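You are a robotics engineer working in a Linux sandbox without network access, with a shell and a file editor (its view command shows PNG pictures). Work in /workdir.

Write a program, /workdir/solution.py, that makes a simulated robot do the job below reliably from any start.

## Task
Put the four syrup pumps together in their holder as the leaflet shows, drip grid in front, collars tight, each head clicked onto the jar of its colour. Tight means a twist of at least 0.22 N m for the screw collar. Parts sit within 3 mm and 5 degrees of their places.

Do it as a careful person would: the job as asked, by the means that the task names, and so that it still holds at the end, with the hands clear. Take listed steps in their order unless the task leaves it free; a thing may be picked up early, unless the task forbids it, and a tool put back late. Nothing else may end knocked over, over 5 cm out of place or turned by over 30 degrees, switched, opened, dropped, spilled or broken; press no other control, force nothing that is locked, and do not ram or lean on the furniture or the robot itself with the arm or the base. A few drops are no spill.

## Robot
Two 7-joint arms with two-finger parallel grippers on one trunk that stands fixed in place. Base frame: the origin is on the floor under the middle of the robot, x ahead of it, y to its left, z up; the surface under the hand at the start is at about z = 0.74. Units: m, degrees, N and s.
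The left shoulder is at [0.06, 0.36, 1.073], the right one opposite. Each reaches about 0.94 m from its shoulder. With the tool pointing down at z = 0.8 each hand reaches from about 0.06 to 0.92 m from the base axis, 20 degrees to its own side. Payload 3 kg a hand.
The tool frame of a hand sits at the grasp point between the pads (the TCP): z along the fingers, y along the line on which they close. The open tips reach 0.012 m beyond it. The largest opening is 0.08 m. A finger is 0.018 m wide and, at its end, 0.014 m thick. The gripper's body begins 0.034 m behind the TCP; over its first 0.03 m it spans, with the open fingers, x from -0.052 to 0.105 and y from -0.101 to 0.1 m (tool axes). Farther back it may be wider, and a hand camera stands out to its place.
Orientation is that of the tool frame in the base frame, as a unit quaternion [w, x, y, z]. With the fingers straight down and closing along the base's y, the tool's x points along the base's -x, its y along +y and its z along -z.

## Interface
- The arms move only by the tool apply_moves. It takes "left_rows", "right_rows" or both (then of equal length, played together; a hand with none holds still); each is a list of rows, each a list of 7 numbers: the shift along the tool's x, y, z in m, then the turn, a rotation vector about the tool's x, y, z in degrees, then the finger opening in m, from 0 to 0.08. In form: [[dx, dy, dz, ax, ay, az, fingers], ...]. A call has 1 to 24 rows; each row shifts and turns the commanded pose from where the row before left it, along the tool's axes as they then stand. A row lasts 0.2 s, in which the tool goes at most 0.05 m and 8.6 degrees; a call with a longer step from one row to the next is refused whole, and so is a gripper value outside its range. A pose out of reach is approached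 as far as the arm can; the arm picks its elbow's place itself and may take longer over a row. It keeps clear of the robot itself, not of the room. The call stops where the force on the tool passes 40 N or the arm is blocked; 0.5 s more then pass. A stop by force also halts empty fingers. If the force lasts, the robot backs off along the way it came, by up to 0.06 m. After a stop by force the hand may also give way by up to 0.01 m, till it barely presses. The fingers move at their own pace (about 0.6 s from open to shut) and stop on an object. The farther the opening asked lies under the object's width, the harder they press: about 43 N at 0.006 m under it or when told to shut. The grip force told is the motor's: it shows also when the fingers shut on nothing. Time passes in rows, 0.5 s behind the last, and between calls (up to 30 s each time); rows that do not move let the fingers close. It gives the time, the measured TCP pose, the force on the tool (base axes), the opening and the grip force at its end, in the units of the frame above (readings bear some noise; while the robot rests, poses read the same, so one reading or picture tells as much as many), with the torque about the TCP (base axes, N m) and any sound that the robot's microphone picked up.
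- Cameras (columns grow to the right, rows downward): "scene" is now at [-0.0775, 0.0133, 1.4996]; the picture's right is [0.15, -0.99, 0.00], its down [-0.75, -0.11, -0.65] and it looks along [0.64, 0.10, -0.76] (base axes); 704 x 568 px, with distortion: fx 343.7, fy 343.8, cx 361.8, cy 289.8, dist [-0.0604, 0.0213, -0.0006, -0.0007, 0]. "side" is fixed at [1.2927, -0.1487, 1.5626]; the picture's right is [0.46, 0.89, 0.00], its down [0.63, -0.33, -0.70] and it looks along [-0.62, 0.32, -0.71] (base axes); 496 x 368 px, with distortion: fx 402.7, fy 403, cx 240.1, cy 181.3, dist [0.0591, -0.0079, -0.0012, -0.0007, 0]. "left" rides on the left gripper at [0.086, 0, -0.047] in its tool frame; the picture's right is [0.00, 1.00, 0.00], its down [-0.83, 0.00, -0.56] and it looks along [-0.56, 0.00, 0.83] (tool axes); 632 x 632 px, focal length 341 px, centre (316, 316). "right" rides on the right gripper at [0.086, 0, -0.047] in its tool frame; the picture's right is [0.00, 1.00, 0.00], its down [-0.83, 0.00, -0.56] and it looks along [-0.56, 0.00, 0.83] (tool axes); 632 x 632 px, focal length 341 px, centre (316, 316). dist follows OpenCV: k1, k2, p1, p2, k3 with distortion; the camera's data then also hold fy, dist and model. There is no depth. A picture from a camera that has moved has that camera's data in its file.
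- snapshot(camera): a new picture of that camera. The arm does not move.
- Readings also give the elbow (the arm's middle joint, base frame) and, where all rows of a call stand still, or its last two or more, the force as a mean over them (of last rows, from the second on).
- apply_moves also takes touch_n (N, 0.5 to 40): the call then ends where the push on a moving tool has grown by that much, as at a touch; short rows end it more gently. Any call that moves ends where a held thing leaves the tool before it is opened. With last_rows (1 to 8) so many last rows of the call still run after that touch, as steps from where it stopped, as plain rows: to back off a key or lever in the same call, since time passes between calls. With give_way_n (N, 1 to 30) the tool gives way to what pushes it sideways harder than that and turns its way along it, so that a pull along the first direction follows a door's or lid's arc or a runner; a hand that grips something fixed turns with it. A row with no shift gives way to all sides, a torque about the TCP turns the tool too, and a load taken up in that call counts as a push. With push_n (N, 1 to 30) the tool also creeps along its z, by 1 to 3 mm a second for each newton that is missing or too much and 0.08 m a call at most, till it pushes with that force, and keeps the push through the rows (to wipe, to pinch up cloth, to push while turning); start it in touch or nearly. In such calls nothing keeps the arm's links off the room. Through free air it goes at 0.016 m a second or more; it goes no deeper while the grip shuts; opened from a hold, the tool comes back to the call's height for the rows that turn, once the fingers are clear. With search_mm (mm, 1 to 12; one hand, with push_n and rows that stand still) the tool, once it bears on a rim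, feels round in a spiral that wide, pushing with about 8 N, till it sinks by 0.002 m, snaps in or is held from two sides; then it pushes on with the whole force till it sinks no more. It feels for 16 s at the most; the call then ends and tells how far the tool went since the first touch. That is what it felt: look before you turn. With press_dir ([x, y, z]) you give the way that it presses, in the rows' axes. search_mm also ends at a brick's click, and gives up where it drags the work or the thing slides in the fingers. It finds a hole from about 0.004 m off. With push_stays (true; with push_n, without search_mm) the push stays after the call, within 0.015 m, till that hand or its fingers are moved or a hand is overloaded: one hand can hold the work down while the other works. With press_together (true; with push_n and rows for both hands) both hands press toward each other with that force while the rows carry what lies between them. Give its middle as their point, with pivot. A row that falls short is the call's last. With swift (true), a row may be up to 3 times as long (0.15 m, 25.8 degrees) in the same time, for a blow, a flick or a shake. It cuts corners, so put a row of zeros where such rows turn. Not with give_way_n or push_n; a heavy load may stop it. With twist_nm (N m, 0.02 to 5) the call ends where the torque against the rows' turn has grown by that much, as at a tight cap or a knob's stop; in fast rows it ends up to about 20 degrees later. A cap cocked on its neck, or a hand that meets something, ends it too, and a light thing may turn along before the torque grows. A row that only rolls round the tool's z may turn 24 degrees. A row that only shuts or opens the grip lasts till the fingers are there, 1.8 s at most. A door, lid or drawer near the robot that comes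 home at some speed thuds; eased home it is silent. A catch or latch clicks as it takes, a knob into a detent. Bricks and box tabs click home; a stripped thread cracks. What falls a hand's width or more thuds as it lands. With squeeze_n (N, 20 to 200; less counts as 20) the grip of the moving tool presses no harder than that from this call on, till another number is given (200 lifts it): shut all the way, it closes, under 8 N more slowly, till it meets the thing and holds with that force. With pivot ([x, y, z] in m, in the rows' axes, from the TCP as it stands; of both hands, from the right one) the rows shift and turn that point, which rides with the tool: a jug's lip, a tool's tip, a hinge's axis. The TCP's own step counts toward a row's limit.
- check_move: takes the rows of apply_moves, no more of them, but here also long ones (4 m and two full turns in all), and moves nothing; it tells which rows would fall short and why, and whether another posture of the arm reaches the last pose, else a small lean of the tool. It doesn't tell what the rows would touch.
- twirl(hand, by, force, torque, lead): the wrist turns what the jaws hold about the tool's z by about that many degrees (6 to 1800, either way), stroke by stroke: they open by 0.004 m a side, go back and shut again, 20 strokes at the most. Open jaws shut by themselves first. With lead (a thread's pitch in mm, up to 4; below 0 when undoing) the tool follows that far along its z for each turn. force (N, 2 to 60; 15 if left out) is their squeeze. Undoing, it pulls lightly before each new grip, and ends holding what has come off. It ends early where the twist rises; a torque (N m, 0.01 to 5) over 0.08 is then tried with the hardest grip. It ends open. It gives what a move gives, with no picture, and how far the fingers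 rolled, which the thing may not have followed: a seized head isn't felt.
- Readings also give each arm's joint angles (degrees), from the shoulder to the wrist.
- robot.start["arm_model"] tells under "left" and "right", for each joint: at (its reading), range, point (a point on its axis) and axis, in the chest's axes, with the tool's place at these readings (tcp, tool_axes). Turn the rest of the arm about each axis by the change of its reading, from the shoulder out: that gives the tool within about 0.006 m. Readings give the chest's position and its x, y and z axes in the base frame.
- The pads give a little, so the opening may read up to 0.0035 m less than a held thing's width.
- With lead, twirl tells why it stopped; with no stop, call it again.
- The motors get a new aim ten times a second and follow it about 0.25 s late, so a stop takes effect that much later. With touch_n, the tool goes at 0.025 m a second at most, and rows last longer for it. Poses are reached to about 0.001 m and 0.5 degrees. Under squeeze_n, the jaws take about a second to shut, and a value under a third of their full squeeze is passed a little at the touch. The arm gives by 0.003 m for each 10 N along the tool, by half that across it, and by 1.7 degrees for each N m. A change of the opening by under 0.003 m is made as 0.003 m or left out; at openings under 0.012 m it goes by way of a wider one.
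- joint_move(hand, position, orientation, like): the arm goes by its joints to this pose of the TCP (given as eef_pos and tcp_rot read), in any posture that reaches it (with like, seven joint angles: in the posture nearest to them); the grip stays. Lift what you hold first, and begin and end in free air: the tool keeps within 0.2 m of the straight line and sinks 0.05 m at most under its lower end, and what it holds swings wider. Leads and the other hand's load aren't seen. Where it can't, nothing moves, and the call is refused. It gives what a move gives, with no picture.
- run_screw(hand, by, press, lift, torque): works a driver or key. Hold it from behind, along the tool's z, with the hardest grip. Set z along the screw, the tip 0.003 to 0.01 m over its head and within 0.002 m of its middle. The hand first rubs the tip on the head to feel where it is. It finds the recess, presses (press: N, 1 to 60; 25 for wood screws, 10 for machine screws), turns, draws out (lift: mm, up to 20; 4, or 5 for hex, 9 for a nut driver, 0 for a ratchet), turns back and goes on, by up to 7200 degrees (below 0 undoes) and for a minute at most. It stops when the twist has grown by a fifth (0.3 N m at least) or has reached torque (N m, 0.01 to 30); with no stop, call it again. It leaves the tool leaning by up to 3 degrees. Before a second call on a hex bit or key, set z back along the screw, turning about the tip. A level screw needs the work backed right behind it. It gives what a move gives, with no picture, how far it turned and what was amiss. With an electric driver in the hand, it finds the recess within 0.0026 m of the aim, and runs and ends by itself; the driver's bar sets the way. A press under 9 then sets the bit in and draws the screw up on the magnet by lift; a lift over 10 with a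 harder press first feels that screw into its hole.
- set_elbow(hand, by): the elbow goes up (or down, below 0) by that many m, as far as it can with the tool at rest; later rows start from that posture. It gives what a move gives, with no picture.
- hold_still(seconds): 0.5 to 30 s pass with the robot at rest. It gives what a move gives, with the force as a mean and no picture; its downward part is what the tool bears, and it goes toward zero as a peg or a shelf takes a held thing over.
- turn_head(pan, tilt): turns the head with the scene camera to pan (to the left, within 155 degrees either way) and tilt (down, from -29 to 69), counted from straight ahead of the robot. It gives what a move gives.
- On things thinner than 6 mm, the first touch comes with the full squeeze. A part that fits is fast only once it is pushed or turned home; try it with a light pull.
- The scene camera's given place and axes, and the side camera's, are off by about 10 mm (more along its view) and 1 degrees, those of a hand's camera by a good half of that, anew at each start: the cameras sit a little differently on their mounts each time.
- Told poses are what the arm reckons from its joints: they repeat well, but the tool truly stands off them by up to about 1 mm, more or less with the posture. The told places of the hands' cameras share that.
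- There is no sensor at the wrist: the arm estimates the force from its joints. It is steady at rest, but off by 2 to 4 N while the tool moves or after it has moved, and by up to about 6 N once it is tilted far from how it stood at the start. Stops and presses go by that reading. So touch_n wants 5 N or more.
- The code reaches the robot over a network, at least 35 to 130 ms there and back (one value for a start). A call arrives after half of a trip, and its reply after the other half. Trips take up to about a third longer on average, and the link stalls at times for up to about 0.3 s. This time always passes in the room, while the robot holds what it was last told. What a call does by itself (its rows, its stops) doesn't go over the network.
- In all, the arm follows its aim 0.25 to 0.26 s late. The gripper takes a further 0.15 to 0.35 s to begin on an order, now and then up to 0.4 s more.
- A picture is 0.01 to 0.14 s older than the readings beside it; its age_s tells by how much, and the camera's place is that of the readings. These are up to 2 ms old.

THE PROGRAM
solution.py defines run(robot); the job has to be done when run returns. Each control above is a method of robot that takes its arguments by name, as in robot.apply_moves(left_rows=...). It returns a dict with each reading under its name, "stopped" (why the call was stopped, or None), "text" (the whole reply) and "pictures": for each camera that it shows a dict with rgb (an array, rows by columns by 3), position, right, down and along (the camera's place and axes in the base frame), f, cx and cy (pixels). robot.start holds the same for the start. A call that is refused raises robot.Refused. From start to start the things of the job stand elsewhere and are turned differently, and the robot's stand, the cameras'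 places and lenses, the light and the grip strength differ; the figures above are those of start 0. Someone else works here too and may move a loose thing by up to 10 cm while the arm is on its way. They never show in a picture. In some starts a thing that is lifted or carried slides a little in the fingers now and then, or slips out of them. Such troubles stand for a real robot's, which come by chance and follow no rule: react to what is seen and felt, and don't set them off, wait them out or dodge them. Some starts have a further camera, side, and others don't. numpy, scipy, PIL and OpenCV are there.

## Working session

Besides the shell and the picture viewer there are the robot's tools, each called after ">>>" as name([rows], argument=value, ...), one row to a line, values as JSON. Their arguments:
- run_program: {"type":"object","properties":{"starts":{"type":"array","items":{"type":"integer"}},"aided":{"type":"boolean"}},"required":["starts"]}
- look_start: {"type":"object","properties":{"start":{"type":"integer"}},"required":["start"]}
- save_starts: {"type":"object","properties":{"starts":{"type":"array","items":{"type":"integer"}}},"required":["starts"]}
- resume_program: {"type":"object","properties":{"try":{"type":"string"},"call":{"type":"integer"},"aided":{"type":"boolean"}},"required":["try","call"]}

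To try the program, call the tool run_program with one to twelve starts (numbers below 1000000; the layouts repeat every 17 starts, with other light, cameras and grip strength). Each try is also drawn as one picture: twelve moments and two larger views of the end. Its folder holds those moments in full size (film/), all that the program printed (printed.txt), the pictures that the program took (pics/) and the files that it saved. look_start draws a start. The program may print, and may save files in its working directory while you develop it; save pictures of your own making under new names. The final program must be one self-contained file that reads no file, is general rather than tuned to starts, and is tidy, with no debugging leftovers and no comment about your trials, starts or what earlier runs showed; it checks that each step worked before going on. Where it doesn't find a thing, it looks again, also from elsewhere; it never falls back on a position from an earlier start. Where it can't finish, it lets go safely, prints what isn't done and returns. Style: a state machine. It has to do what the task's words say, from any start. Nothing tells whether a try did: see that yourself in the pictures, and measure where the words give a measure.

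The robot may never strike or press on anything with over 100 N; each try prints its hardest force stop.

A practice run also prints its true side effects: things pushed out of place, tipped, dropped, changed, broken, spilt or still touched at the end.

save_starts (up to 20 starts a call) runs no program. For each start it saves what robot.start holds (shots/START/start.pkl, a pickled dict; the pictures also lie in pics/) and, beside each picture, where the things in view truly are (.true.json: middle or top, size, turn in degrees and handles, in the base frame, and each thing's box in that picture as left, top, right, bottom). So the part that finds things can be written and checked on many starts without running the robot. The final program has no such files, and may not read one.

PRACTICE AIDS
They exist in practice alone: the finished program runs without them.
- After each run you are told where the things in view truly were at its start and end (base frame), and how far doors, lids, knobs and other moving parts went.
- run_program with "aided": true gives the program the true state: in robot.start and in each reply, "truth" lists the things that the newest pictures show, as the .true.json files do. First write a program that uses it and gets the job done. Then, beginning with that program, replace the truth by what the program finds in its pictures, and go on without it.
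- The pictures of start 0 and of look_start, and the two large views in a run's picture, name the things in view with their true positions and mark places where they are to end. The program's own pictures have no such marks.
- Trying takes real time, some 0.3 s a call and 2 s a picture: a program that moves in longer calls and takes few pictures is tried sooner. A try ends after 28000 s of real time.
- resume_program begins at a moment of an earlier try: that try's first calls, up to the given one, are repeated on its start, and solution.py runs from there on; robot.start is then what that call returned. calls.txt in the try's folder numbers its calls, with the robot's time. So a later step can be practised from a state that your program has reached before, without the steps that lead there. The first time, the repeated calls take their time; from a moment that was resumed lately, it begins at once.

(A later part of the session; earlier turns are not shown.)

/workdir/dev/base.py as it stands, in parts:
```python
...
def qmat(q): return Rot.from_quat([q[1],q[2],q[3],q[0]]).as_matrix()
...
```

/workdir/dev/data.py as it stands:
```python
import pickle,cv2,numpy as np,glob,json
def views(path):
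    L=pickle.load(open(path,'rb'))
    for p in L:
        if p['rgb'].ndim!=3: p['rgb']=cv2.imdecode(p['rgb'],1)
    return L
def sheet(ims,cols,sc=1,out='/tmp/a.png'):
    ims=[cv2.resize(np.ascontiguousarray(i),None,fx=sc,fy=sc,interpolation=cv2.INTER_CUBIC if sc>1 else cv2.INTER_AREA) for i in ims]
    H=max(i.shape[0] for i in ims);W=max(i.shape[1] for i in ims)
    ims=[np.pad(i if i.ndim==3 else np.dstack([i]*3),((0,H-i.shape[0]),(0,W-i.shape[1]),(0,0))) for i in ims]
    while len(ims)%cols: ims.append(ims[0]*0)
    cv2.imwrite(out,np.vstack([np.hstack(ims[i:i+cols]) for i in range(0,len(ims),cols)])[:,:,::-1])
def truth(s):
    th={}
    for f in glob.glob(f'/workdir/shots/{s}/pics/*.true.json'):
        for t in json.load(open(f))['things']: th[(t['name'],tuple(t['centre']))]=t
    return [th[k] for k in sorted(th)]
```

View /tmp/a.png

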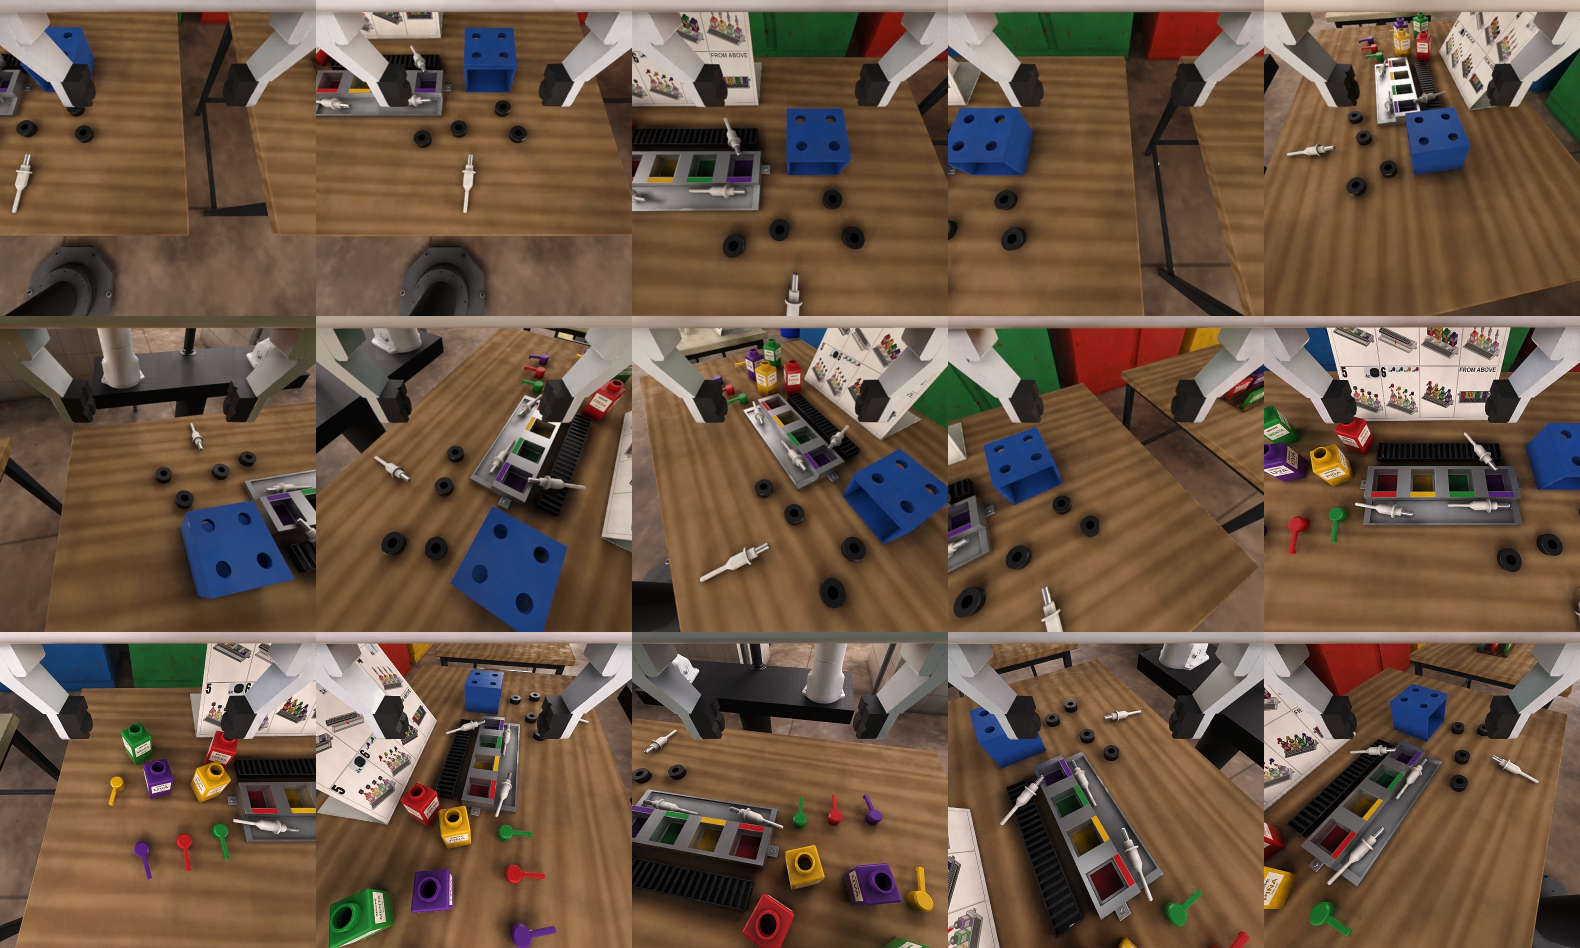

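>>> run_program(starts=[1,2,3,4,5,6,7,8], aided=true)

```text
start 1: the program ran to its end; ended at 38 s after 37 calls; force stops 0; side effects: none; picture: runs/005_start1/film.png
truly, at the start (base frame, m): drip grid middle [0.801, 0.041, 0.75], turned -95.0 degrees; strawberry syrup jar middle [0.801, 0.276, 0.792], turned -98.0 degrees; pump body middle [0.802, -0.195, 0.752], turned 99.0 degrees; pineapple syrup jar middle [0.722, 0.273, 0.792], turned -92.0 degrees; pump body middle [0.718, 0.05, 0.777], turned -59.0 degrees; mint syrup jar middle [0.838, 0.419, 0.792], turned -106.0 degrees; pump body middle [0.936, -0.287, 0.752], turned -90.0 degrees; grape syrup jar middle [0.739, 0.367, 0.792], turned -83.0 degrees; pump body middle [0.776, -0.407, 0.752], turned 78.0 degrees; screw collar middle [0.602, -0.239, 0.749], turned -30.0 degrees; red pump head middle [0.62, 0.308, 0.754], turned 78.0 degrees; screw collar middle [0.604, -0.369, 0.749], turned -11.0 degrees; yellow pump head middle [0.739, 0.463, 0.754], turned -67.0 degrees; screw collar middle [0.64, -0.456, 0.749], turned 88.0 degrees; green pump head middle [0.563, 0.218, 0.754], turned -48.0 degrees; screw collar middle [0.681, -0.436, 0.749], turned -10.0 degrees
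truly, at the end (base frame, m): drip grid middle [0.801, 0.041, 0.75], turned -95.0 degrees; strawberry syrup jar middle [0.801, 0.276, 0.792], turned -98.0 degrees; pump body middle [0.802, -0.195, 0.752], turned 99.0 degrees; pineapple syrup jar middle [0.722, 0.273, 0.792], turned -92.0 degrees; pump body middle [0.718, 0.05, 0.777], turned -59.0 degrees; mint syrup jar middle [0.838, 0.419, 0.792], turned -106.0 degrees; pump body middle [0.936, -0.287, 0.752], turned -90.0 degrees; grape syrup jar middle [0.739, 0.367, 0.792], turned -83.0 degrees; pump body middle [0.776, -0.407, 0.752], turned 78.0 degrees; screw collar middle [0.602, -0.239, 0.749], turned -30.0 degrees; red pump head middle [0.62, 0.308, 0.754], turned 78.0 degrees; screw collar middle [0.604, -0.369, 0.749], turned -11.0 degrees; yellow pump head middle [0.739, 0.463, 0.754], turned -67.0 degrees; screw collar middle [0.64, -0.456, 0.749], turned 88.0 degrees; green pump head middle [0.563, 0.218, 0.754], turned -48.0 degrees; screw collar middle [0.681, -0.436, 0.749], turned -10.0 degrees

start 2: the program ran to its end; ended at 36 s after 37 calls; force stops 0; side effects: none; picture: runs/005_start2/film.png
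truly, at the start (base frame, m): drip grid middle [0.749, 0.044, 0.75], turned -94.0 degrees; strawberry syrup jar middle [0.755, 0.301, 0.792], turned -104.0 degrees; pump body middle [0.512, -0.024, 0.752], turned 154.0 degrees; pineapple syrup jar middle [0.667, 0.31, 0.792], turned -103.0 degrees; pump body middle [0.571, -0.025, 0.758], turned 159.0 degrees; mint syrup jar middle [0.865, 0.365, 0.792], turned -68.0 degrees; pump body middle [0.397, -0.193, 0.752], turned 111.0 degrees; grape syrup jar middle [0.687, 0.426, 0.792], turned -86.0 degrees; pump body middle [0.484, -0.456, 0.752], turned 141.0 degrees; screw collar middle [0.55, -0.181, 0.749], turned 172.0 degrees; red pump head middle [0.471, 0.307, 0.754], turned -112.0 degrees; screw collar middle [0.484, -0.281, 0.749], turned -60.0 degrees; yellow pump head middle [0.553, 0.529, 0.754], turned -130.0 degrees; screw collar middle [0.569, -0.311, 0.749], turned -122.0 degrees; green pump head middle [0.47, 0.231, 0.754], turned -103.0 degrees; screw collar middle [0.656, -0.414, 0.749], turned -33.0 degrees
truly, at the end (base frame, m): drip grid middle [0.749, 0.044, 0.75], turned -94.0 degrees; strawberry syrup jar middle [0.755, 0.301, 0.792], turned -104.0 degrees; pump body middle [0.512, -0.024, 0.752], turned 154.0 degrees; pineapple syrup jar middle [0.667, 0.31, 0.792], turned -103.0 degrees; pump body middle [0.571, -0.025, 0.758], turned 159.0 degrees; mint syrup jar middle [0.865, 0.365, 0.792], turned -68.0 degrees; pump body middle [0.397, -0.193, 0.752], turned 111.0 degrees; grape syrup jar middle [0.687, 0.426, 0.792], turned -86.0 degrees; pump body middle [0.484, -0.456, 0.752], turned 141.0 degrees; screw collar middle [0.55, -0.181, 0.749], turned 172.0 degrees; red pump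 head middle [0.471, 0.307, 0.754], turned -112.0 degrees; screw collar middle [0.484, -0.281, 0.749], turned -60.0 degrees; yellow pump head middle [0.553, 0.529, 0.754], turned -130.0 degrees; screw collar middle [0.569, -0.311, 0.749], turned -122.0 degrees; green pump head middle [0.47, 0.231, 0.754], turned -103.0 degrees; screw collar middle [0.656, -0.414, 0.749], turned -33.0 degrees

start 3: the program ran to its end; ended at 38 s after 37 calls; force stops 0; side effects: none; picture: runs/005_start3/film.png
truly, at the start (base frame, m): drip grid middle [0.752, 0.075, 0.75], turned -92.0 degrees; strawberry syrup jar middle [0.823, 0.34, 0.792], turned 54.0 degrees; pump body middle [0.67, -0.096, 0.777], turned 31.0 degrees; pineapple syrup jar middle [0.719, 0.305, 0.792], turned -111.0 degrees; pump body middle [0.508, -0.482, 0.752], turned 70.0 degrees; mint syrup jar middle [0.784, 0.471, 0.792], turned -104.0 degrees; pump body middle [0.917, -0.235, 0.752], turned -114.0 degrees; grape syrup jar middle [0.702, 0.434, 0.792], turned -92.0 degrees; pump body middle [0.587, 0.058, 0.756], turned 8.0 degrees; screw collar middle [0.506, -0.184, 0.749], turned -61.0 degrees; red pump head middle [0.541, 0.362, 0.754], turned -94.0 degrees; screw collar middle [0.529, -0.257, 0.749], turned 171.0 degrees; yellow pump head middle [0.665, 0.542, 0.754], turned 137.0 degrees; screw collar middle [0.578, -0.391, 0.749], turned 130.0 degrees; green pump head middle [0.451, 0.242, 0.754], turned -68.0 degrees; screw collar middle [0.766, -0.374, 0.749], turned -82.0 degrees
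truly, at the end (base frame, m): drip grid middle [0.752, 0.075, 0.75], turned -92.0 degrees; strawberry syrup jar middle [0.823, 0.34, 0.792], turned 54.0 degrees; pump body middle [0.67, -0.096, 0.777], turned 31.0 degrees; pineapple syrup jar middle [0.719, 0.305, 0.792], turned -111.0 degrees; pump body middle [0.508, -0.482, 0.752], turned 70.0 degrees; mint syrup jar middle [0.784, 0.471, 0.792], turned -104.0 degrees; pump body middle [0.917, -0.235, 0.752], turned -114.0 degrees; grape syrup jar middle [0.702, 0.434, 0.792], turned -92.0 degrees; pump body middle [0.587, 0.058, 0.756], turned 8.0 degrees; screw collar middle [0.506, -0.184, 0.749], turned -61.0 degrees; red pump head middle [0.541, 0.362, 0.754], turned -94.0 degrees; screw collar middle [0.529, -0.257, 0.749], turned 171.0 degrees; yellow pump head middle [0.665, 0.542, 0.754], turned 137.0 degrees; screw collar middle [0.578, -0.391, 0.749], turned 130.0 degrees; green pump head middle [0.451, 0.242, 0.754], turned -68.0 degrees; screw collar middle [0.766, -0.374, 0.749], turned -82.0 degrees

start 4: the program ran to its end; ended at 37 s after 37 calls; force stops 0; side effects: none; picture: runs/005_start4/film.png
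truly, at the start (base frame, m): drip grid middle [0.742, -0.014, 0.75], turned -97.0 degrees; strawberry syrup jar middle [0.775, 0.209, 0.792], turned -100.0 degrees; pump body middle [0.551, -0.459, 0.752], turned -90.0 degrees; pineapple syrup jar middle [0.671, 0.214, 0.792], turned -97.0 degrees; pump body middle [0.361, -0.291, 0.752], turned -124.0 degrees; mint syrup jar middle [0.881, 0.28, 0.792], turned -81.0 degrees; pump body middle [0.707, -0.271, 0.752], turned -89.0 degrees; grape syrup jar middle [0.695, 0.322, 0.792], turned -69.0 degrees; pump body middle [0.739, -0.563, 0.752], turned -42.0 degrees; screw collar middle [0.494, -0.235, 0.749], turned -105.0 degrees; red pump head middle [0.575, 0.257, 0.754], turned -83.0 degrees; screw collar middle [0.582, -0.336, 0.749], turned -100.0 degrees; yellow pump head middle [0.453, 0.252, 0.754], turned -134.0 degrees; screw collar middle [0.59, -0.542, 0.749], turned 84.0 degrees; green pump head middle [0.45, 0.138, 0.754], turned -55.0 degrees; screw collar middle [0.653, -0.481, 0.749], turned -86.0 degrees
truly, at the end (base frame, m): drip grid middle [0.742, -0.014, 0.75], turned -97.0 degrees; strawberry syrup jar middle [0.775, 0.209, 0.792], turned -100.0 degrees; pump body middle [0.551, -0.459, 0.752], turned -90.0 degrees; pineapple syrup jar middle [0.671, 0.214, 0.792], turned -97.0 degrees; pump body middle [0.361, -0.291, 0.752], turned -124.0 degrees; mint syrup jar middle [0.881, 0.28, 0.792], turned -81.0 degrees; pump body middle [0.707, -0.271, 0.752], turned -89.0 degrees; grape syrup jar middle [0.695, 0.322, 0.792], turned -69.0 degrees; pump body middle [0.739, -0.563, 0.752], turned -42.0 degrees; screw collar middle [0.494, -0.235, 0.749], turned -105.0 degrees; red pump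 head middle [0.575, 0.257, 0.754], turned -83.0 degrees; screw collar middle [0.582, -0.336, 0.749], turned -100.0 degrees; yellow pump head middle [0.453, 0.252, 0.754], turned -134.0 degrees; screw collar middle [0.59, -0.542, 0.749], turned 84.0 degrees; green pump head middle [0.45, 0.138, 0.754], turned -55.0 degrees; screw collar middle [0.653, -0.481, 0.749], turned -86.0 degrees

start 5: the program ran to its end; ended at 36 s after 37 calls; force stops 0; side effects: none; picture: runs/005_start5/film.png
truly, at the start (base frame, m): drip grid middle [0.753, 0.16, 0.75], turned -98.0 degrees; strawberry syrup jar middle [0.772, 0.44, 0.792], turned -67.0 degrees; pump body middle [0.713, -0.056, 0.752], turned -97.0 degrees; pineapple syrup jar middle [0.662, 0.412, 0.792], turned 3.0 degrees; pump body middle [0.867, -0.169, 0.752], turned -80.0 degrees; mint syrup jar middle [0.797, 0.545, 0.792], turned -97.0 degrees; pump body middle [0.598, 0.011, 0.758], turned -4.0 degrees; grape syrup jar middle [0.665, 0.496, 0.792], turned 94.0 degrees; pump body middle [0.757, -0.295, 0.752], turned 134.0 degrees; screw collar middle [0.582, -0.078, 0.749], turned -173.0 degrees; red pump head middle [0.477, 0.395, 0.754], turned -93.0 degrees; screw collar middle [0.454, -0.122, 0.749], turned -98.0 degrees; yellow pump head middle [0.532, 0.59, 0.754], turned 66.0 degrees; screw collar middle [0.517, -0.228, 0.749], turned -117.0 degrees; green pump head middle [0.495, 0.331, 0.754], turned -102.0 degrees; screw collar middle [0.649, -0.308, 0.749], turned -92.0 degrees
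truly, at the end (base frame, m): drip grid middle [0.753, 0.16, 0.75], turned -98.0 degrees; strawberry syrup jar middle [0.772, 0.44, 0.792], turned -67.0 degrees; pump body middle [0.713, -0.056, 0.752], turned -97.0 degrees; pineapple syrup jar middle [0.662, 0.412, 0.792], turned 3.0 degrees; pump body middle [0.867, -0.169, 0.752], turned -80.0 degrees; mint syrup jar middle [0.797, 0.545, 0.792], turned -97.0 degrees; pump body middle [0.598, 0.011, 0.758], turned -4.0 degrees; grape syrup jar middle [0.665, 0.496, 0.792], turned 94.0 degrees; pump body middle [0.757, -0.295, 0.752], turned 134.0 degrees; screw collar middle [0.582, -0.078, 0.749], turned -173.0 degrees; red pump head middle [0.477, 0.395, 0.754], turned -93.0 degrees; screw collar middle [0.454, -0.122, 0.749], turned -98.0 degrees; yellow pump head middle [0.532, 0.59, 0.754], turned 66.0 degrees; screw collar middle [0.517, -0.228, 0.749], turned -117.0 degrees; green pump head middle [0.495, 0.331, 0.754], turned -102.0 degrees; screw collar middle [0.649, -0.308, 0.749], turned -92.0 degrees

start 6: the program ran to its end; ended at 37 s after 37 calls; force stops 0; side effects: none; picture: runs/005_start6/film.png
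truly, at the start (base frame, m): drip grid middle [0.772, 0.135, 0.75], turned -97.0 degrees; strawberry syrup jar middle [0.765, 0.403, 0.792], turned 167.0 degrees; pump body middle [0.627, -0.102, 0.753], turned -91.0 degrees; pineapple syrup jar middle [0.679, 0.377, 0.792], turned -89.0 degrees; pump body middle [0.579, 0.074, 0.756], turned 159.0 degrees; mint syrup jar middle [0.767, 0.5, 0.792], turned -75.0 degrees; pump body middle [0.787, -0.354, 0.752], turned -115.0 degrees; grape syrup jar middle [0.677, 0.496, 0.792], turned -70.0 degrees; pump body middle [0.552, -0.044, 0.763], turned -39.0 degrees; screw collar middle [0.553, -0.132, 0.749], turned -127.0 degrees; red pump head middle [0.453, 0.301, 0.754], turned -67.0 degrees; screw collar middle [0.473, -0.17, 0.749], turned -117.0 degrees; yellow pump head middle [0.579, 0.565, 0.754], turned -88.0 degrees; screw collar middle [0.543, -0.345, 0.749], turned -102.0 degrees; green pump head middle [0.499, 0.233, 0.754], turned -103.0 degrees; screw collar middle [0.655, -0.376, 0.749], turned -94.0 degrees
truly, at the end (base frame, m): drip grid middle [0.772, 0.135, 0.75], turned -97.0 degrees; strawberry syrup jar middle [0.765, 0.403, 0.792], turned 167.0 degrees; pump body middle [0.627, -0.102, 0.753], turned -91.0 degrees; pineapple syrup jar middle [0.679, 0.377, 0.792], turned -89.0 degrees; pump body middle [0.579, 0.074, 0.756], turned 159.0 degrees; mint syrup jar middle [0.767, 0.5, 0.792], turned -75.0 degrees; pump body middle [0.787, -0.354, 0.752], turned -115.0 degrees; grape syrup jar middle [0.677, 0.496, 0.792], turned -70.0 degrees; pump body middle [0.552, -0.044, 0.763], turned -39.0 degrees; screw collar middle [0.553, -0.132, 0.749], turned -127.0 degrees; red pump head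 middle [0.453, 0.301, 0.754], turned -67.0 degrees; screw collar middle [0.473, -0.17, 0.749], turned -117.0 degrees; yellow pump head middle [0.579, 0.565, 0.754], turned -88.0 degrees; screw collar middle [0.543, -0.345, 0.749], turned -102.0 degrees; green pump head middle [0.499, 0.233, 0.754], turned -103.0 degrees; screw collar middle [0.655, -0.376, 0.749], turned -94.0 degrees

start 7: the program ran to its end; ended at 35 s after 37 calls; force stops 0; side effects: none; picture: runs/005_start7/film.png
truly, at the start (base frame, m): drip grid middle [0.752, 0.006, 0.75], turned -89.0 degrees; strawberry syrup jar middle [0.79, 0.235, 0.792], turned 72.0 degrees; pump body middle [0.49, 0.014, 0.752], turned 167.0 degrees; pineapple syrup jar middle [0.77, 0.318, 0.792], turned -83.0 degrees; pump body middle [0.467, -0.26, 0.752], turned 116.0 degrees; mint syrup jar middle [0.801, 0.475, 0.792], turned -53.0 degrees; pump body middle [0.833, -0.025, 0.752], turned -17.0 degrees; grape syrup jar middle [0.684, 0.404, 0.792], turned -92.0 degrees; pump body middle [0.828, -0.31, 0.752], turned 17.0 degrees; screw collar middle [0.573, -0.152, 0.749], turned 69.0 degrees; red pump head middle [0.474, 0.289, 0.754], turned -54.0 degrees; screw collar middle [0.593, -0.309, 0.749], turned 27.0 degrees; yellow pump head middle [0.464, 0.447, 0.754], turned -63.0 degrees; screw collar middle [0.524, -0.433, 0.749], turned 147.0 degrees; green pump head middle [0.628, 0.295, 0.754], turned -81.0 degrees; screw collar middle [0.605, -0.393, 0.749], turned -89.0 degrees
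truly, at the end (base frame, m): drip grid middle [0.752, 0.006, 0.75], turned -89.0 degrees; strawberry syrup jar middle [0.79, 0.235, 0.792], turned 72.0 degrees; pump body middle [0.49, 0.014, 0.752], turned 167.0 degrees; pineapple syrup jar middle [0.77, 0.318, 0.792], turned -83.0 degrees; pump body middle [0.467, -0.26, 0.752], turned 116.0 degrees; mint syrup jar middle [0.801, 0.475, 0.792], turned -53.0 degrees; pump body middle [0.833, -0.025, 0.752], turned -17.0 degrees; grape syrup jar middle [0.684, 0.404, 0.792], turned -92.0 degrees; pump body middle [0.828, -0.31, 0.752], turned 17.0 degrees; screw collar middle [0.573, -0.152, 0.749], turned 69.0 degrees; red pump head middle [0.474, 0.289, 0.754], turned -54.0 degrees; screw collar middle [0.593, -0.309, 0.749], turned 27.0 degrees; yellow pump head middle [0.464, 0.447, 0.754], turned -63.0 degrees; screw collar middle [0.524, -0.433, 0.749], turned 147.0 degrees; green pump head middle [0.628, 0.295, 0.754], turned -81.0 degrees; screw collar middle [0.605, -0.393, 0.749], turned -89.0 degrees

start 8: the program ran to its end; ended at 37 s after 37 calls; force stops 0; side effects: none; picture: runs/005_start8/film.png
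truly, at the start (base frame, m): drip grid middle [0.538, 0.048, 0.75], turned 95.0 degrees; strawberry syrup jar middle [0.479, -0.24, 0.792], turned 103.0 degrees; pump body middle [0.673, 0.581, 0.752], turned 76.0 degrees; pineapple syrup jar middle [0.586, -0.175, 0.792], turned 85.0 degrees; pump body middle [0.919, 0.454, 0.752], turned -7.0 degrees; mint syrup jar middle [0.477, -0.372, 0.792], turned 128.0 degrees; pump body middle [0.493, 0.49, 0.752], turned -12.0 degrees; grape syrup jar middle [0.578, -0.325, 0.792], turned 84.0 degrees; pump body middle [0.72, 0.188, 0.758], turned -171.0 degrees; screw collar middle [0.758, 0.261, 0.749], turned -6.0 degrees; red pump head middle [0.705, -0.262, 0.754], turned 73.0 degrees; screw collar middle [0.848, 0.266, 0.749], turned 87.0 degrees; yellow pump head middle [0.722, -0.39, 0.754], turned 66.0 degrees; screw collar middle [0.73, 0.356, 0.749], turned -117.0 degrees; green pump head middle [0.805, -0.157, 0.754], turned -145.0 degrees; screw collar middle [0.665, 0.474, 0.749], turned 96.0 degrees
truly, at the end (base frame, m): drip grid middle [0.538, 0.048, 0.75], turned 95.0 degrees; strawberry syrup jar middle [0.479, -0.24, 0.792], turned 103.0 degrees; pump body middle [0.673, 0.581, 0.752], turned 76.0 degrees; pineapple syrup jar middle [0.586, -0.175, 0.792], turned 85.0 degrees; pump body middle [0.919, 0.454, 0.752], turned -7.0 degrees; mint syrup jar middle [0.477, -0.372, 0.792], turned 128.0 degrees; pump body middle [0.493, 0.49, 0.752], turned -12.0 degrees; grape syrup jar middle [0.578, -0.325, 0.792], turned 84.0 degrees; pump body middle [0.72, 0.188, 0.758], turned -171.0 degrees; screw collar middle [0.758, 0.261, 0.749], turned -6.0 degrees; red pump head middle [0.705, -0.262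, 0.754], turned 73.0 degrees; screw collar middle [0.848, 0.266, 0.749], turned 87.0 degrees; yellow pump head middle [0.722, -0.39, 0.754], turned 66.0 degrees; screw collar middle [0.73, 0.356, 0.749], turned -117.0 degrees; green pump head middle [0.805, -0.157, 0.754], turned -145.0 degrees; screw collar middle [0.665, 0.474, 0.749], turned 96.0 degrees
```

>>> run_program(starts=[9,10,11,12,13,14,15,16], aided=true)

```text
start 9: the program ran to its end; ended at 38 s after 37 calls; force stops 0; side effects: none; picture: runs/006_start9/film.png
truly, at the start (base frame, m): drip grid middle [0.724, 0.162, 0.75], turned -88.0 degrees; strawberry syrup jar middle [0.849, 0.437, 0.792], turned -107.0 degrees; pump body middle [0.632, 0.184, 0.813], turned -103.0 degrees; pineapple syrup jar middle [0.743, 0.407, 0.792], turned -122.0 degrees; pump body middle [0.598, 0.006, 0.758], turned -169.0 degrees; mint syrup jar middle [0.762, 0.517, 0.792], turned -173.0 degrees; pump body middle [0.857, -0.177, 0.752], turned 132.0 degrees; grape syrup jar middle [0.675, 0.499, 0.792], turned -71.0 degrees; pump body middle [0.504, -0.097, 0.753], turned 48.0 degrees; screw collar middle [0.445, -0.067, 0.749], turned -98.0 degrees; red pump head middle [0.583, 0.466, 0.754], turned -98.0 degrees; screw collar middle [0.438, -0.149, 0.749], turned -106.0 degrees; yellow pump head middle [0.528, 0.599, 0.754], turned -90.0 degrees; screw collar middle [0.537, -0.272, 0.749], turned -95.0 degrees; green pump head middle [0.437, 0.373, 0.754], turned -95.0 degrees; screw collar middle [0.706, -0.315, 0.749], turned -96.0 degrees
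truly, at the end (base frame, m): drip grid middle [0.724, 0.162, 0.75], turned -88.0 degrees; strawberry syrup jar middle [0.849, 0.437, 0.792], turned -107.0 degrees; pump body middle [0.632, 0.184, 0.813], turned -103.0 degrees; pineapple syrup jar middle [0.743, 0.407, 0.792], turned -122.0 degrees; pump body middle [0.598, 0.006, 0.758], turned -169.0 degrees; mint syrup jar middle [0.762, 0.517, 0.792], turned -173.0 degrees; pump body middle [0.857, -0.177, 0.752], turned 132.0 degrees; grape syrup jar middle [0.675, 0.499, 0.792], turned -71.0 degrees; pump body middle [0.504, -0.097, 0.753], turned 48.0 degrees; screw collar middle [0.445, -0.067, 0.749], turned -98.0 degrees; red pump head middle [0.583, 0.466, 0.754], turned -98.0 degrees; screw collar middle [0.438, -0.149, 0.749], turned -106.0 degrees; yellow pump head middle [0.528, 0.599, 0.754], turned -90.0 degrees; screw collar middle [0.537, -0.272, 0.749], turned -95.0 degrees; green pump head middle [0.437, 0.373, 0.754], turned -95.0 degrees; screw collar middle [0.706, -0.315, 0.749], turned -96.0 degrees

start 10: the program ran to its end; ended at 36 s after 37 calls; force stops 0; side effects: none; picture: runs/006_start10/film.png
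truly, at the start (base frame, m): drip grid middle [0.755, 0.15, 0.75], turned -90.0 degrees; strawberry syrup jar middle [0.866, 0.436, 0.792], turned 15.0 degrees; pump body middle [0.46, 0.011, 0.752], turned 173.0 degrees; pineapple syrup jar middle [0.73, 0.403, 0.792], turned 58.0 degrees; pump body middle [0.653, -0.068, 0.758], turned 103.0 degrees; mint syrup jar middle [0.823, 0.568, 0.792], turned 105.0 degrees; pump body middle [0.755, -0.28, 0.758], turned 100.0 degrees; grape syrup jar middle [0.723, 0.494, 0.792], turned -83.0 degrees; pump body middle [0.797, -0.387, 0.752], turned -108.0 degrees; screw collar middle [0.583, -0.077, 0.749], turned -63.0 degrees; red pump head middle [0.46, 0.419, 0.754], turned -70.0 degrees; screw collar middle [0.524, -0.171, 0.749], turned -156.0 degrees; yellow pump head middle [0.619, 0.603, 0.754], turned -76.0 degrees; screw collar middle [0.526, -0.329, 0.749], turned 37.0 degrees; green pump head middle [0.493, 0.291, 0.754], turned -110.0 degrees; screw collar middle [0.679, -0.28, 0.749], turned -89.0 degrees
truly, at the end (base frame, m): drip grid middle [0.755, 0.15, 0.75], turned -90.0 degrees; strawberry syrup jar middle [0.866, 0.436, 0.792], turned 15.0 degrees; pump body middle [0.46, 0.011, 0.752], turned 173.0 degrees; pineapple syrup jar middle [0.73, 0.403, 0.792], turned 58.0 degrees; pump body middle [0.653, -0.068, 0.758], turned 103.0 degrees; mint syrup jar middle [0.823, 0.568, 0.792], turned 105.0 degrees; pump body middle [0.755, -0.28, 0.758], turned 100.0 degrees; grape syrup jar middle [0.723, 0.494, 0.792], turned -83.0 degrees; pump body middle [0.797, -0.387, 0.752], turned -108.0 degrees; screw collar middle [0.583, -0.077, 0.749], turned -63.0 degrees; red pump head middle [0.46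, 0.419, 0.754], turned -70.0 degrees; screw collar middle [0.524, -0.171, 0.749], turned -156.0 degrees; yellow pump head middle [0.619, 0.603, 0.754], turned -76.0 degrees; screw collar middle [0.526, -0.329, 0.749], turned 37.0 degrees; green pump head middle [0.493, 0.291, 0.754], turned -110.0 degrees; screw collar middle [0.679, -0.28, 0.749], turned -89.0 degrees

start 11: the program ran to its end; ended at 37 s after 37 calls; force stops 0; side effects: none; picture: runs/006_start11/film.png
truly, at the start (base frame, m): drip grid middle [0.787, 0.088, 0.75], turned -96.0 degrees; strawberry syrup jar middle [0.854, 0.339, 0.792], turned -95.0 degrees; pump body middle [0.677, 0.164, 0.782], turned 41.0 degrees; pineapple syrup jar middle [0.68, 0.313, 0.792], turned -102.0 degrees; pump body middle [0.812, -0.173, 0.752], turned -134.0 degrees; mint syrup jar middle [0.866, 0.45, 0.792], turned -93.0 degrees; pump body middle [0.59, -0.361, 0.752], turned 86.0 degrees; grape syrup jar middle [0.771, 0.384, 0.792], turned -118.0 degrees; pump body middle [0.49, -0.188, 0.752], turned 0.0 degrees; screw collar middle [0.579, -0.187, 0.749], turned -159.0 degrees; red pump head middle [0.476, 0.272, 0.754], turned -107.0 degrees; screw collar middle [0.589, -0.284, 0.749], turned -107.0 degrees; yellow pump head middle [0.463, 0.389, 0.754], turned -77.0 degrees; screw collar middle [0.513, -0.459, 0.749], turned 8.0 degrees; green pump head middle [0.489, 0.173, 0.754], turned -51.0 degrees; screw collar middle [0.779, -0.402, 0.749], turned 142.0 degrees
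truly, at the end (base frame, m): drip grid middle [0.787, 0.088, 0.75], turned -96.0 degrees; strawberry syrup jar middle [0.854, 0.339, 0.792], turned -95.0 degrees; pump body middle [0.677, 0.164, 0.782], turned 41.0 degrees; pineapple syrup jar middle [0.68, 0.313, 0.792], turned -102.0 degrees; pump body middle [0.812, -0.173, 0.752], turned -134.0 degrees; mint syrup jar middle [0.866, 0.45, 0.792], turned -93.0 degrees; pump body middle [0.59, -0.361, 0.752], turned 86.0 degrees; grape syrup jar middle [0.771, 0.384, 0.792], turned -118.0 degrees; pump body middle [0.49, -0.188, 0.752], turned 0.0 degrees; screw collar middle [0.579, -0.187, 0.749], turned -159.0 degrees; red pump head middle [0.476, 0.272, 0.754], turned -107.0 degrees; screw collar middle [0.589, -0.284, 0.749], turned -107.0 degrees; yellow pump head middle [0.463, 0.389, 0.754], turned -77.0 degrees; screw collar middle [0.513, -0.459, 0.749], turned 8.0 degrees; green pump head middle [0.489, 0.173, 0.754], turned -51.0 degrees; screw collar middle [0.779, -0.402, 0.749], turned 142.0 degrees

start 12: the program ran to its end; ended at 34 s after 37 calls; force stops 0; side effects: none; picture: runs/006_start12/film.png
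truly, at the start (base frame, m): drip grid middle [0.73, 0.117, 0.75], turned -91.0 degrees; strawberry syrup jar middle [0.752, 0.411, 0.792], turned -82.0 degrees; pump body middle [0.705, -0.318, 0.752], turned -51.0 degrees; pineapple syrup jar middle [0.675, 0.41, 0.792], turned -94.0 degrees; pump body middle [0.908, -0.179, 0.752], turned 144.0 degrees; mint syrup jar middle [0.817, 0.538, 0.792], turned -105.0 degrees; pump body middle [0.763, -0.294, 0.752], turned 10.0 degrees; grape syrup jar middle [0.668, 0.489, 0.792], turned -80.0 degrees; pump body middle [0.5, -0.371, 0.752], turned 87.0 degrees; screw collar middle [0.492, -0.08, 0.749], turned -143.0 degrees; red pump head middle [0.472, 0.37, 0.754], turned -104.0 degrees; screw collar middle [0.507, -0.165, 0.749], turned -21.0 degrees; yellow pump head middle [0.615, 0.604, 0.754], turned 90.0 degrees; screw collar middle [0.454, -0.249, 0.749], turned 82.0 degrees; green pump head middle [0.579, 0.408, 0.754], turned -123.0 degrees; screw collar middle [0.596, -0.21, 0.749], turned -98.0 degrees
truly, at the end (base frame, m): drip grid middle [0.73, 0.117, 0.75], turned -91.0 degrees; strawberry syrup jar middle [0.752, 0.411, 0.792], turned -82.0 degrees; pump body middle [0.705, -0.318, 0.752], turned -51.0 degrees; pineapple syrup jar middle [0.675, 0.41, 0.792], turned -94.0 degrees; pump body middle [0.908, -0.179, 0.752], turned 144.0 degrees; mint syrup jar middle [0.817, 0.538, 0.792], turned -105.0 degrees; pump body middle [0.763, -0.294, 0.752], turned 10.0 degrees; grape syrup jar middle [0.668, 0.489, 0.792], turned -80.0 degrees; pump body middle [0.5, -0.371, 0.752], turned 87.0 degrees; screw collar middle [0.492, -0.08, 0.749], turned -143.0 degrees; red pump head middle [0.472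, 0.37, 0.754], turned -104.0 degrees; screw collar middle [0.507, -0.165, 0.749], turned -21.0 degrees; yellow pump head middle [0.615, 0.604, 0.754], turned 90.0 degrees; screw collar middle [0.454, -0.249, 0.749], turned 82.0 degrees; green pump head middle [0.579, 0.408, 0.754], turned -123.0 degrees; screw collar middle [0.596, -0.21, 0.749], turned -98.0 degrees

start 13: the program ran to its end; ended at 36 s after 37 calls; force stops 0; side effects: none; picture: runs/006_start13/film.png
truly, at the start (base frame, m): drip grid middle [0.795, -0.01, 0.75], turned -95.0 degrees; strawberry syrup jar middle [0.845, 0.302, 0.792], turned -58.0 degrees; pump body middle [0.482, -0.179, 0.752], turned -84.0 degrees; pineapple syrup jar middle [0.715, 0.254, 0.792], turned 174.0 degrees; pump body middle [0.707, -0.228, 0.752], turned 99.0 degrees; mint syrup jar middle [0.723, 0.439, 0.792], turned -117.0 degrees; pump body middle [0.578, -0.462, 0.752], turned -12.0 degrees; grape syrup jar middle [0.749, 0.352, 0.792], turned -93.0 degrees; pump body middle [0.9, -0.297, 0.753], turned 25.0 degrees; screw collar middle [0.603, -0.219, 0.749], turned -7.0 degrees; red pump head middle [0.513, 0.309, 0.754], turned -85.0 degrees; screw collar middle [0.532, -0.334, 0.749], turned -84.0 degrees; yellow pump head middle [0.509, 0.445, 0.754], turned -58.0 degrees; screw collar middle [0.618, -0.3, 0.749], turned 158.0 degrees; green pump head middle [0.604, 0.246, 0.754], turned -101.0 degrees; screw collar middle [0.648, -0.453, 0.749], turned -101.0 degrees
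truly, at the end (base frame, m): drip grid middle [0.795, -0.01, 0.75], turned -95.0 degrees; strawberry syrup jar middle [0.845, 0.302, 0.792], turned -58.0 degrees; pump body middle [0.482, -0.179, 0.752], turned -84.0 degrees; pineapple syrup jar middle [0.715, 0.254, 0.792], turned 174.0 degrees; pump body middle [0.707, -0.228, 0.752], turned 99.0 degrees; mint syrup jar middle [0.723, 0.439, 0.792], turned -117.0 degrees; pump body middle [0.578, -0.462, 0.752], turned -12.0 degrees; grape syrup jar middle [0.749, 0.352, 0.792], turned -93.0 degrees; pump body middle [0.9, -0.297, 0.753], turned 25.0 degrees; screw collar middle [0.603, -0.219, 0.749], turned -7.0 degrees; red pump head middle [0.513, 0.309, 0.754], turned -85.0 degrees; screw collar middle [0.532, -0.334, 0.749], turned -84.0 degrees; yellow pump head middle [0.509, 0.445, 0.754], turned -58.0 degrees; screw collar middle [0.618, -0.3, 0.749], turned 158.0 degrees; green pump head middle [0.604, 0.246, 0.754], turned -101.0 degrees; screw collar middle [0.648, -0.453, 0.749], turned -101.0 degrees

start 14: the program ran to its end; ended at 36 s after 37 calls; force stops 0; side effects: none; picture: runs/006_start14/film.png
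truly, at the start (base frame, m): drip grid middle [0.567, -0.082, 0.75], turned 93.0 degrees; strawberry syrup jar middle [0.487, -0.257, 0.792], turned 96.0 degrees; pump body middle [0.655, 0.181, 0.753], turned 112.0 degrees; pineapple syrup jar middle [0.569, -0.323, 0.792], turned 101.0 degrees; pump body middle [0.482, 0.217, 0.752], turned -173.0 degrees; mint syrup jar middle [0.42, -0.413, 0.792], turned 60.0 degrees; pump body middle [0.852, 0.31, 0.752], turned -162.0 degrees; grape syrup jar middle [0.594, -0.444, 0.792], turned 74.0 degrees; pump body middle [0.709, 0.092, 0.758], turned 172.0 degrees; screw collar middle [0.753, 0.21, 0.749], turned -35.0 degrees; red pump head middle [0.827, -0.348, 0.754], turned 97.0 degrees; screw collar middle [0.728, 0.328, 0.749], turned 104.0 degrees; yellow pump head middle [0.857, -0.505, 0.754], turned 83.0 degrees; screw collar middle [0.617, 0.452, 0.749], turned 173.0 degrees; green pump head middle [0.697, -0.329, 0.754], turned 63.0 degrees; screw collar middle [0.712, 0.411, 0.749], turned 97.0 degrees
truly, at the end (base frame, m): drip grid middle [0.567, -0.082, 0.75], turned 93.0 degrees; strawberry syrup jar middle [0.487, -0.257, 0.792], turned 96.0 degrees; pump body middle [0.655, 0.181, 0.753], turned 112.0 degrees; pineapple syrup jar middle [0.569, -0.323, 0.792], turned 101.0 degrees; pump body middle [0.482, 0.217, 0.752], turned -173.0 degrees; mint syrup jar middle [0.42, -0.413, 0.792], turned 60.0 degrees; pump body middle [0.852, 0.31, 0.752], turned -162.0 degrees; grape syrup jar middle [0.594, -0.444, 0.792], turned 74.0 degrees; pump body middle [0.709, 0.092, 0.758], turned 172.0 degrees; screw collar middle [0.753, 0.21, 0.749], turned -35.0 degrees; red pump head middle [0.827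, -0.348, 0.754], turned 97.0 degrees; screw collar middle [0.728, 0.328, 0.749], turned 104.0 degrees; yellow pump head middle [0.857, -0.505, 0.754], turned 83.0 degrees; screw collar middle [0.617, 0.452, 0.749], turned 173.0 degrees; green pump head middle [0.697, -0.329, 0.754], turned 63.0 degrees; screw collar middle [0.712, 0.411, 0.749], turned 97.0 degrees

start 15: the program ran to its end; ended at 37 s after 37 calls; force stops 0; side effects: none; picture: runs/006_start15/film.png
truly, at the start (base frame, m): drip grid middle [0.802, 0.003, 0.75], turned -91.0 degrees; strawberry syrup jar middle [0.811, 0.271, 0.792], turned -109.0 degrees; pump body middle [0.464, -0.035, 0.752], turned 44.0 degrees; pineapple syrup jar middle [0.724, 0.264, 0.792], turned -101.0 degrees; pump body middle [0.882, -0.318, 0.752], turned -17.0 degrees; mint syrup jar middle [0.893, 0.372, 0.792], turned -66.0 degrees; pump body middle [0.609, -0.364, 0.753], turned 114.0 degrees; grape syrup jar middle [0.725, 0.35, 0.792], turned -92.0 degrees; pump body middle [0.808, -0.52, 0.758], turned 58.0 degrees; screw collar middle [0.566, -0.238, 0.749], turned -155.0 degrees; red pump head middle [0.553, 0.312, 0.754], turned -103.0 degrees; screw collar middle [0.537, -0.316, 0.749], turned -110.0 degrees; yellow pump head middle [0.717, 0.453, 0.754], turned 76.0 degrees; screw collar middle [0.614, -0.477, 0.749], turned 93.0 degrees; green pump head middle [0.519, 0.167, 0.754], turned -101.0 degrees; screw collar middle [0.751, -0.467, 0.749], turned -87.0 degrees
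truly, at the end (base frame, m): drip grid middle [0.802, 0.003, 0.75], turned -91.0 degrees; strawberry syrup jar middle [0.811, 0.271, 0.792], turned -109.0 degrees; pump body middle [0.464, -0.035, 0.752], turned 44.0 degrees; pineapple syrup jar middle [0.724, 0.264, 0.792], turned -101.0 degrees; pump body middle [0.882, -0.318, 0.752], turned -17.0 degrees; mint syrup jar middle [0.893, 0.372, 0.792], turned -66.0 degrees; pump body middle [0.609, -0.364, 0.753], turned 114.0 degrees; grape syrup jar middle [0.725, 0.35, 0.792], turned -92.0 degrees; pump body middle [0.808, -0.52, 0.758], turned 58.0 degrees; screw collar middle [0.566, -0.238, 0.749], turned -155.0 degrees; red pump head middle [0.553, 0.312, 0.754], turned -103.0 degrees; screw collar middle [0.537, -0.316, 0.749], turned -110.0 degrees; yellow pump head middle [0.717, 0.453, 0.754], turned 76.0 degrees; screw collar middle [0.614, -0.477, 0.749], turned 93.0 degrees; green pump head middle [0.519, 0.167, 0.754], turned -101.0 degrees; screw collar middle [0.751, -0.467, 0.749], turned -87.0 degrees

start 16: the program ran to its end; ended at 36 s after 37 calls; force stops 0; side effects: none; picture: runs/006_start16/film.png
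truly, at the start (base frame, m): drip grid middle [0.734, -0.085, 0.75], turned -89.0 degrees; strawberry syrup jar middle [0.831, 0.187, 0.792], turned -11.0 degrees; pump body middle [0.443, -0.325, 0.752], turned -149.0 degrees; pineapple syrup jar middle [0.715, 0.151, 0.792], turned -65.0 degrees; pump body middle [0.463, -0.118, 0.753], turned -80.0 degrees; mint syrup jar middle [0.754, 0.314, 0.792], turned -83.0 degrees; pump body middle [0.609, -0.588, 0.755], turned -175.0 degrees; grape syrup jar middle [0.671, 0.235, 0.792], turned -95.0 degrees; pump body middle [0.432, -0.542, 0.752], turned -158.0 degrees; screw collar middle [0.535, -0.285, 0.749], turned -27.0 degrees; red pump head middle [0.447, 0.176, 0.754], turned -82.0 degrees; screw collar middle [0.559, -0.374, 0.749], turned 42.0 degrees; yellow pump head middle [0.563, 0.394, 0.754], turned -33.0 degrees; screw collar middle [0.606, -0.506, 0.749], turned -102.0 degrees; green pump head middle [0.519, 0.083, 0.754], turned -115.0 degrees; screw collar middle [0.723, -0.51, 0.749], turned -83.0 degrees
truly, at the end (base frame, m): drip grid middle [0.734, -0.085, 0.75], turned -89.0 degrees; strawberry syrup jar middle [0.831, 0.187, 0.792], turned -11.0 degrees; pump body middle [0.443, -0.325, 0.752], turned -149.0 degrees; pineapple syrup jar middle [0.715, 0.151, 0.792], turned -65.0 degrees; pump body middle [0.463, -0.118, 0.753], turned -80.0 degrees; mint syrup jar middle [0.754, 0.314, 0.792], turned -83.0 degrees; pump body middle [0.609, -0.588, 0.755], turned -175.0 degrees; grape syrup jar middle [0.671, 0.235, 0.792], turned -95.0 degrees; pump body middle [0.432, -0.542, 0.752], turned -158.0 degrees; screw collar middle [0.535, -0.285, 0.749], turned -27.0 degrees; red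 pump head middle [0.447, 0.176, 0.754], turned -82.0 degrees; screw collar middle [0.559, -0.374, 0.749], turned 42.0 degrees; yellow pump head middle [0.563, 0.394, 0.754], turned -33.0 degrees; screw collar middle [0.606, -0.506, 0.749], turned -102.0 degrees; green pump head middle [0.519, 0.083, 0.754], turned -115.0 degrees; screw collar middle [0.723, -0.51, 0.749], turned -83.0 degrees
```

```bash
cd /workdir; mkdir -p ds; cp runs/004_start0/log.pkl ds/s0.pkl; for s in $(seq 1 16); do cp runs/00[56]_start$s/log.pkl ds/s$s.pkl; done; cd dev; cat > ba.py <<'EOF'
from data import *
from base import *
from scipy.optimize import least_squares
import sys
def campose(p,mode):
    if mode=='cam': return np.array(p['position']),np.array([p['right'],p['down'],p['along']]).T
    h=p['hand']; t=np.array(p['state'][h+'_eef_pos']); R=qmat(p['state'][h+'_tcp_rot'])
    a=np.radians(34.25); M=np.array([[0,1,0],[-np.cos(a),0,-np.sin(a)],[-np.sin(a),0,np.cos(a)]]).T
    return t+R@[0.0856,0,-0.0465],R@M
def matches(L):
    sift=cv2.SIFT_create(3000,contrastThreshold=0.015)
    F=[]
    for p in L:
        m=np.full((632,632),255,np.uint8); m[590:]=0; m[400:,:215]=0; m[400:,415:]=0
        k,d=sift.detectAndCompute(cv2.cvtColor(p['rgb'],cv2.COLOR_RGB2GRAY),m)
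        d=np.sqrt(d/d.sum(1,keepdims=True)); F.append((np.array([q.pt for q in k]),d))
    M=[]
    for i in range(len(L)):
        for j in range(i):
            s=F[i][1]@F[j][1].T; a=s.argmax(1); b=s.argmax(0); ss=np.sort(s,1)
            ok=(b[a]==np.arange(len(a)))&(np.sqrt(2-2*ss[:,-1].clip(0,1))<0.8*np.sqrt(2-2*ss[:,-2].clip(0,1)))
            for u in np.nonzero(ok)[0]: M.append([i,j,*F[i][0][u],*F[j][0][a[u]]])
    return np.array(M)
def solve(L,M,mode,freef=False):
    P=[campose(p,mode) for p in L]; C=np.array([a for a,b in P]); R=np.array([b for a,b in P]); H=np.array([p['hand']=='right' for p in L])*1
    def cams(x):
        e=x[:12].reshape(2,6); return C+np.einsum('nij,nj->ni',R,e[H,:3]),R@Rot.from_rotvec(e[H,3:]).as_matrix()
    def res(x,M):
        c,r=cams(x); i=M[:,0].astype(int); j=M[:,1].astype(int); f=340.6*(1+x[12:14][H]*freef)
        def ray(i,uv):
            d=np.c_[(uv-315.5)/f[i,None],np.ones(len(i))]; return np.einsum('nij,nj->ni',r[i],d)
        a=ray(i,M[:,2:4]); b=ray(j,M[:,4:6]); t=c[j]-c[i]; n=np.cross(a,b); nn=np.linalg.norm(n,axis=1)
        gap=(t*n).sum(1)/nn; s1=(np.cross(t,b)*n).sum(1)/nn**2; s2=(np.cross(t,a)*n).sum(1)/nn**2
        return gap/np.hypot(s1,s2)*340,s1,s2,c[i]+a*s1[:,None]
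    x=np.zeros(14); e,s1,s2,X=res(x,M); M=M[(abs(e)<15)&(s1>.1)&(s2>.1)&(s1<1.2)]
    for sc in (3,1,.4):
        x=least_squares(lambda x:np.r_[res(x,M)[0],x*10],x,loss='cauchy',f_scale=sc,x_scale=0.01).x
    e,s1,s2,X=res(x,M)
    return x,cams(x),e,X
if __name__=='__main__':
  for s in map(int,sys.argv[1:]):
    L=views(f'../ds/s{s}.pkl'); M=matches(L)
    for mode,ff in(('cam',0),('tcp',0),('cam',1)):
        x,cr,e,X=solve(L,M,mode,ff)
        print(s,mode,len(e),'med',np.median(abs(e)).round(3),np.round(x[:3]*1e3,1),np.degrees(x[3:6]).round(2),np.round(x[6:9]*1e3,1),np.degrees(x[9:12]).round(2),x[12:].round(4))
        if mode=='cam' and not ff: pickle.dump(cr,open(f'../ds/c{s}.pkl','wb'))
EOF
time python3 ba.py 0 1 2 5 8 12
```

```text
0 cam 2937 med 0.715 [-0.8  2.5 -4.9] [ 0.26 -0.08  0.15] [ 0.5  1.4 -6.7] [-0.02 -0.02  0.12] [0. 0.]
0 tcp 2937 med 0.737 [-0.4  2.1 -5.2] [ 0.31 -0.09  0.13] [ 0.3  1.2 -6.1] [-0.01 -0.04  0.14] [0. 0.]
0 cam 2937 med 0.717 [-0.7  2.4 -5.9] [ 0.23 -0.08  0.15] [ 0.5  1.1 -6.9] [-0.05 -0.02  0.12] [0.0025 0.0007]
1 cam 3887 med 0.5 [ 1.7  5.6 -1.1] [ 0.14 -0.03  0.07] [-0.8  1.7 -1.6] [0.05 0.42 0.01] [0. 0.]
1 tcp 3887 med 0.511 [ 1.   6.  -1.7] [0.19 0.06 0.18] [-1.4  0.8 -1.5] [-0.01  0.36  0.13] [0. 0.]
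1 cam 3887 med 0.492 [ 1.8  5.4 -2.3] [ 0.1  -0.04  0.06] [-0.8  1.6 -1.9] [0.04 0.41 0.01] [0.0028 0.0004]
2 cam 2877 med 0.58 [ 2.7 -2.6  7.5] [ 0.83 -0.61 -0.13] [ 1.5 -2.  -1.9] [ 0.21 -0.04 -0.67] [0. 0.]
2 tcp 2877 med 0.604 [ 2.6 -1.8  6.7] [ 0.91 -0.59 -0.09] [ 0.9 -1.7 -1.2] [ 0.28 -0.01 -0.62] [0. 0.]
2 cam 2877 med 0.583 [ 2.8 -2.8  6.5] [ 0.79 -0.62 -0.13] [ 1.5 -2.5 -4.4] [ 0.14 -0.05 -0.66] [0.0027 0.0061]
5 cam 3379 med 0.488 [ 1.7 -2.2 -5.9] [ 0.5  -0.05 -0.39] [-4.7 -2.6  1.7] [-0.15 -0.05 -0.05] [0. 0.]
5 tcp 3372 med 0.53 [ 1.4 -3.2 -4.3] [ 0.58  0.04 -0.45] [-4.8 -3.5  4. ] [-0.08 -0.04 -0.08] [0. 0.]
5 cam 3379 med 0.488 [ 1.8 -2.3 -6.6] [ 0.47 -0.06 -0.4 ] [-4.7 -2.7  0.9] [-0.18 -0.05 -0.05] [0.0016 0.0019]
8 cam 2338 med 0.737 [1.  5.8 6.6] [0.19 0.51 0.37] [-0.   1.5  0.1] [-0.05  0.13  0.64] [0. 0.]
8 tcp 2342 med 0.745 [1.6 6.9 5.6] [0.3  0.56 0.28] [-0.5  1.   2. ] [-0.    0.19  0.59] [0. 0.]
8 cam 2338 med 0.732 [0.9 5.2 5.7] [0.13 0.52 0.38] [0.2 2.1 3. ] [0.05 0.11 0.64] [ 0.003  -0.0066]
12 cam 3100 med 0.571 [-0.6  1.9  1.2] [ 0.64  0.23 -0.23] [ 1.5  0.9 -2.4] [-0.18 -0.06 -0.47] [0. 0.]
12 tcp 3101 med 0.619 [-0.5  2.7 -0.4] [ 0.64  0.27 -0.19] [ 1.   1.9 -2.8] [-0.09 -0.07 -0.48] [0. 0.]
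12 cam 3100 med 0.562 [-0.7  2.1  1.9] [ 0.67  0.24 -0.22] [ 1.5  1.3 -0.6] [-0.12 -0.05 -0.47] [-0.0019 -0.0043]
real	0m13.628s
user	0m21.752s
sys	0m0.780s
```

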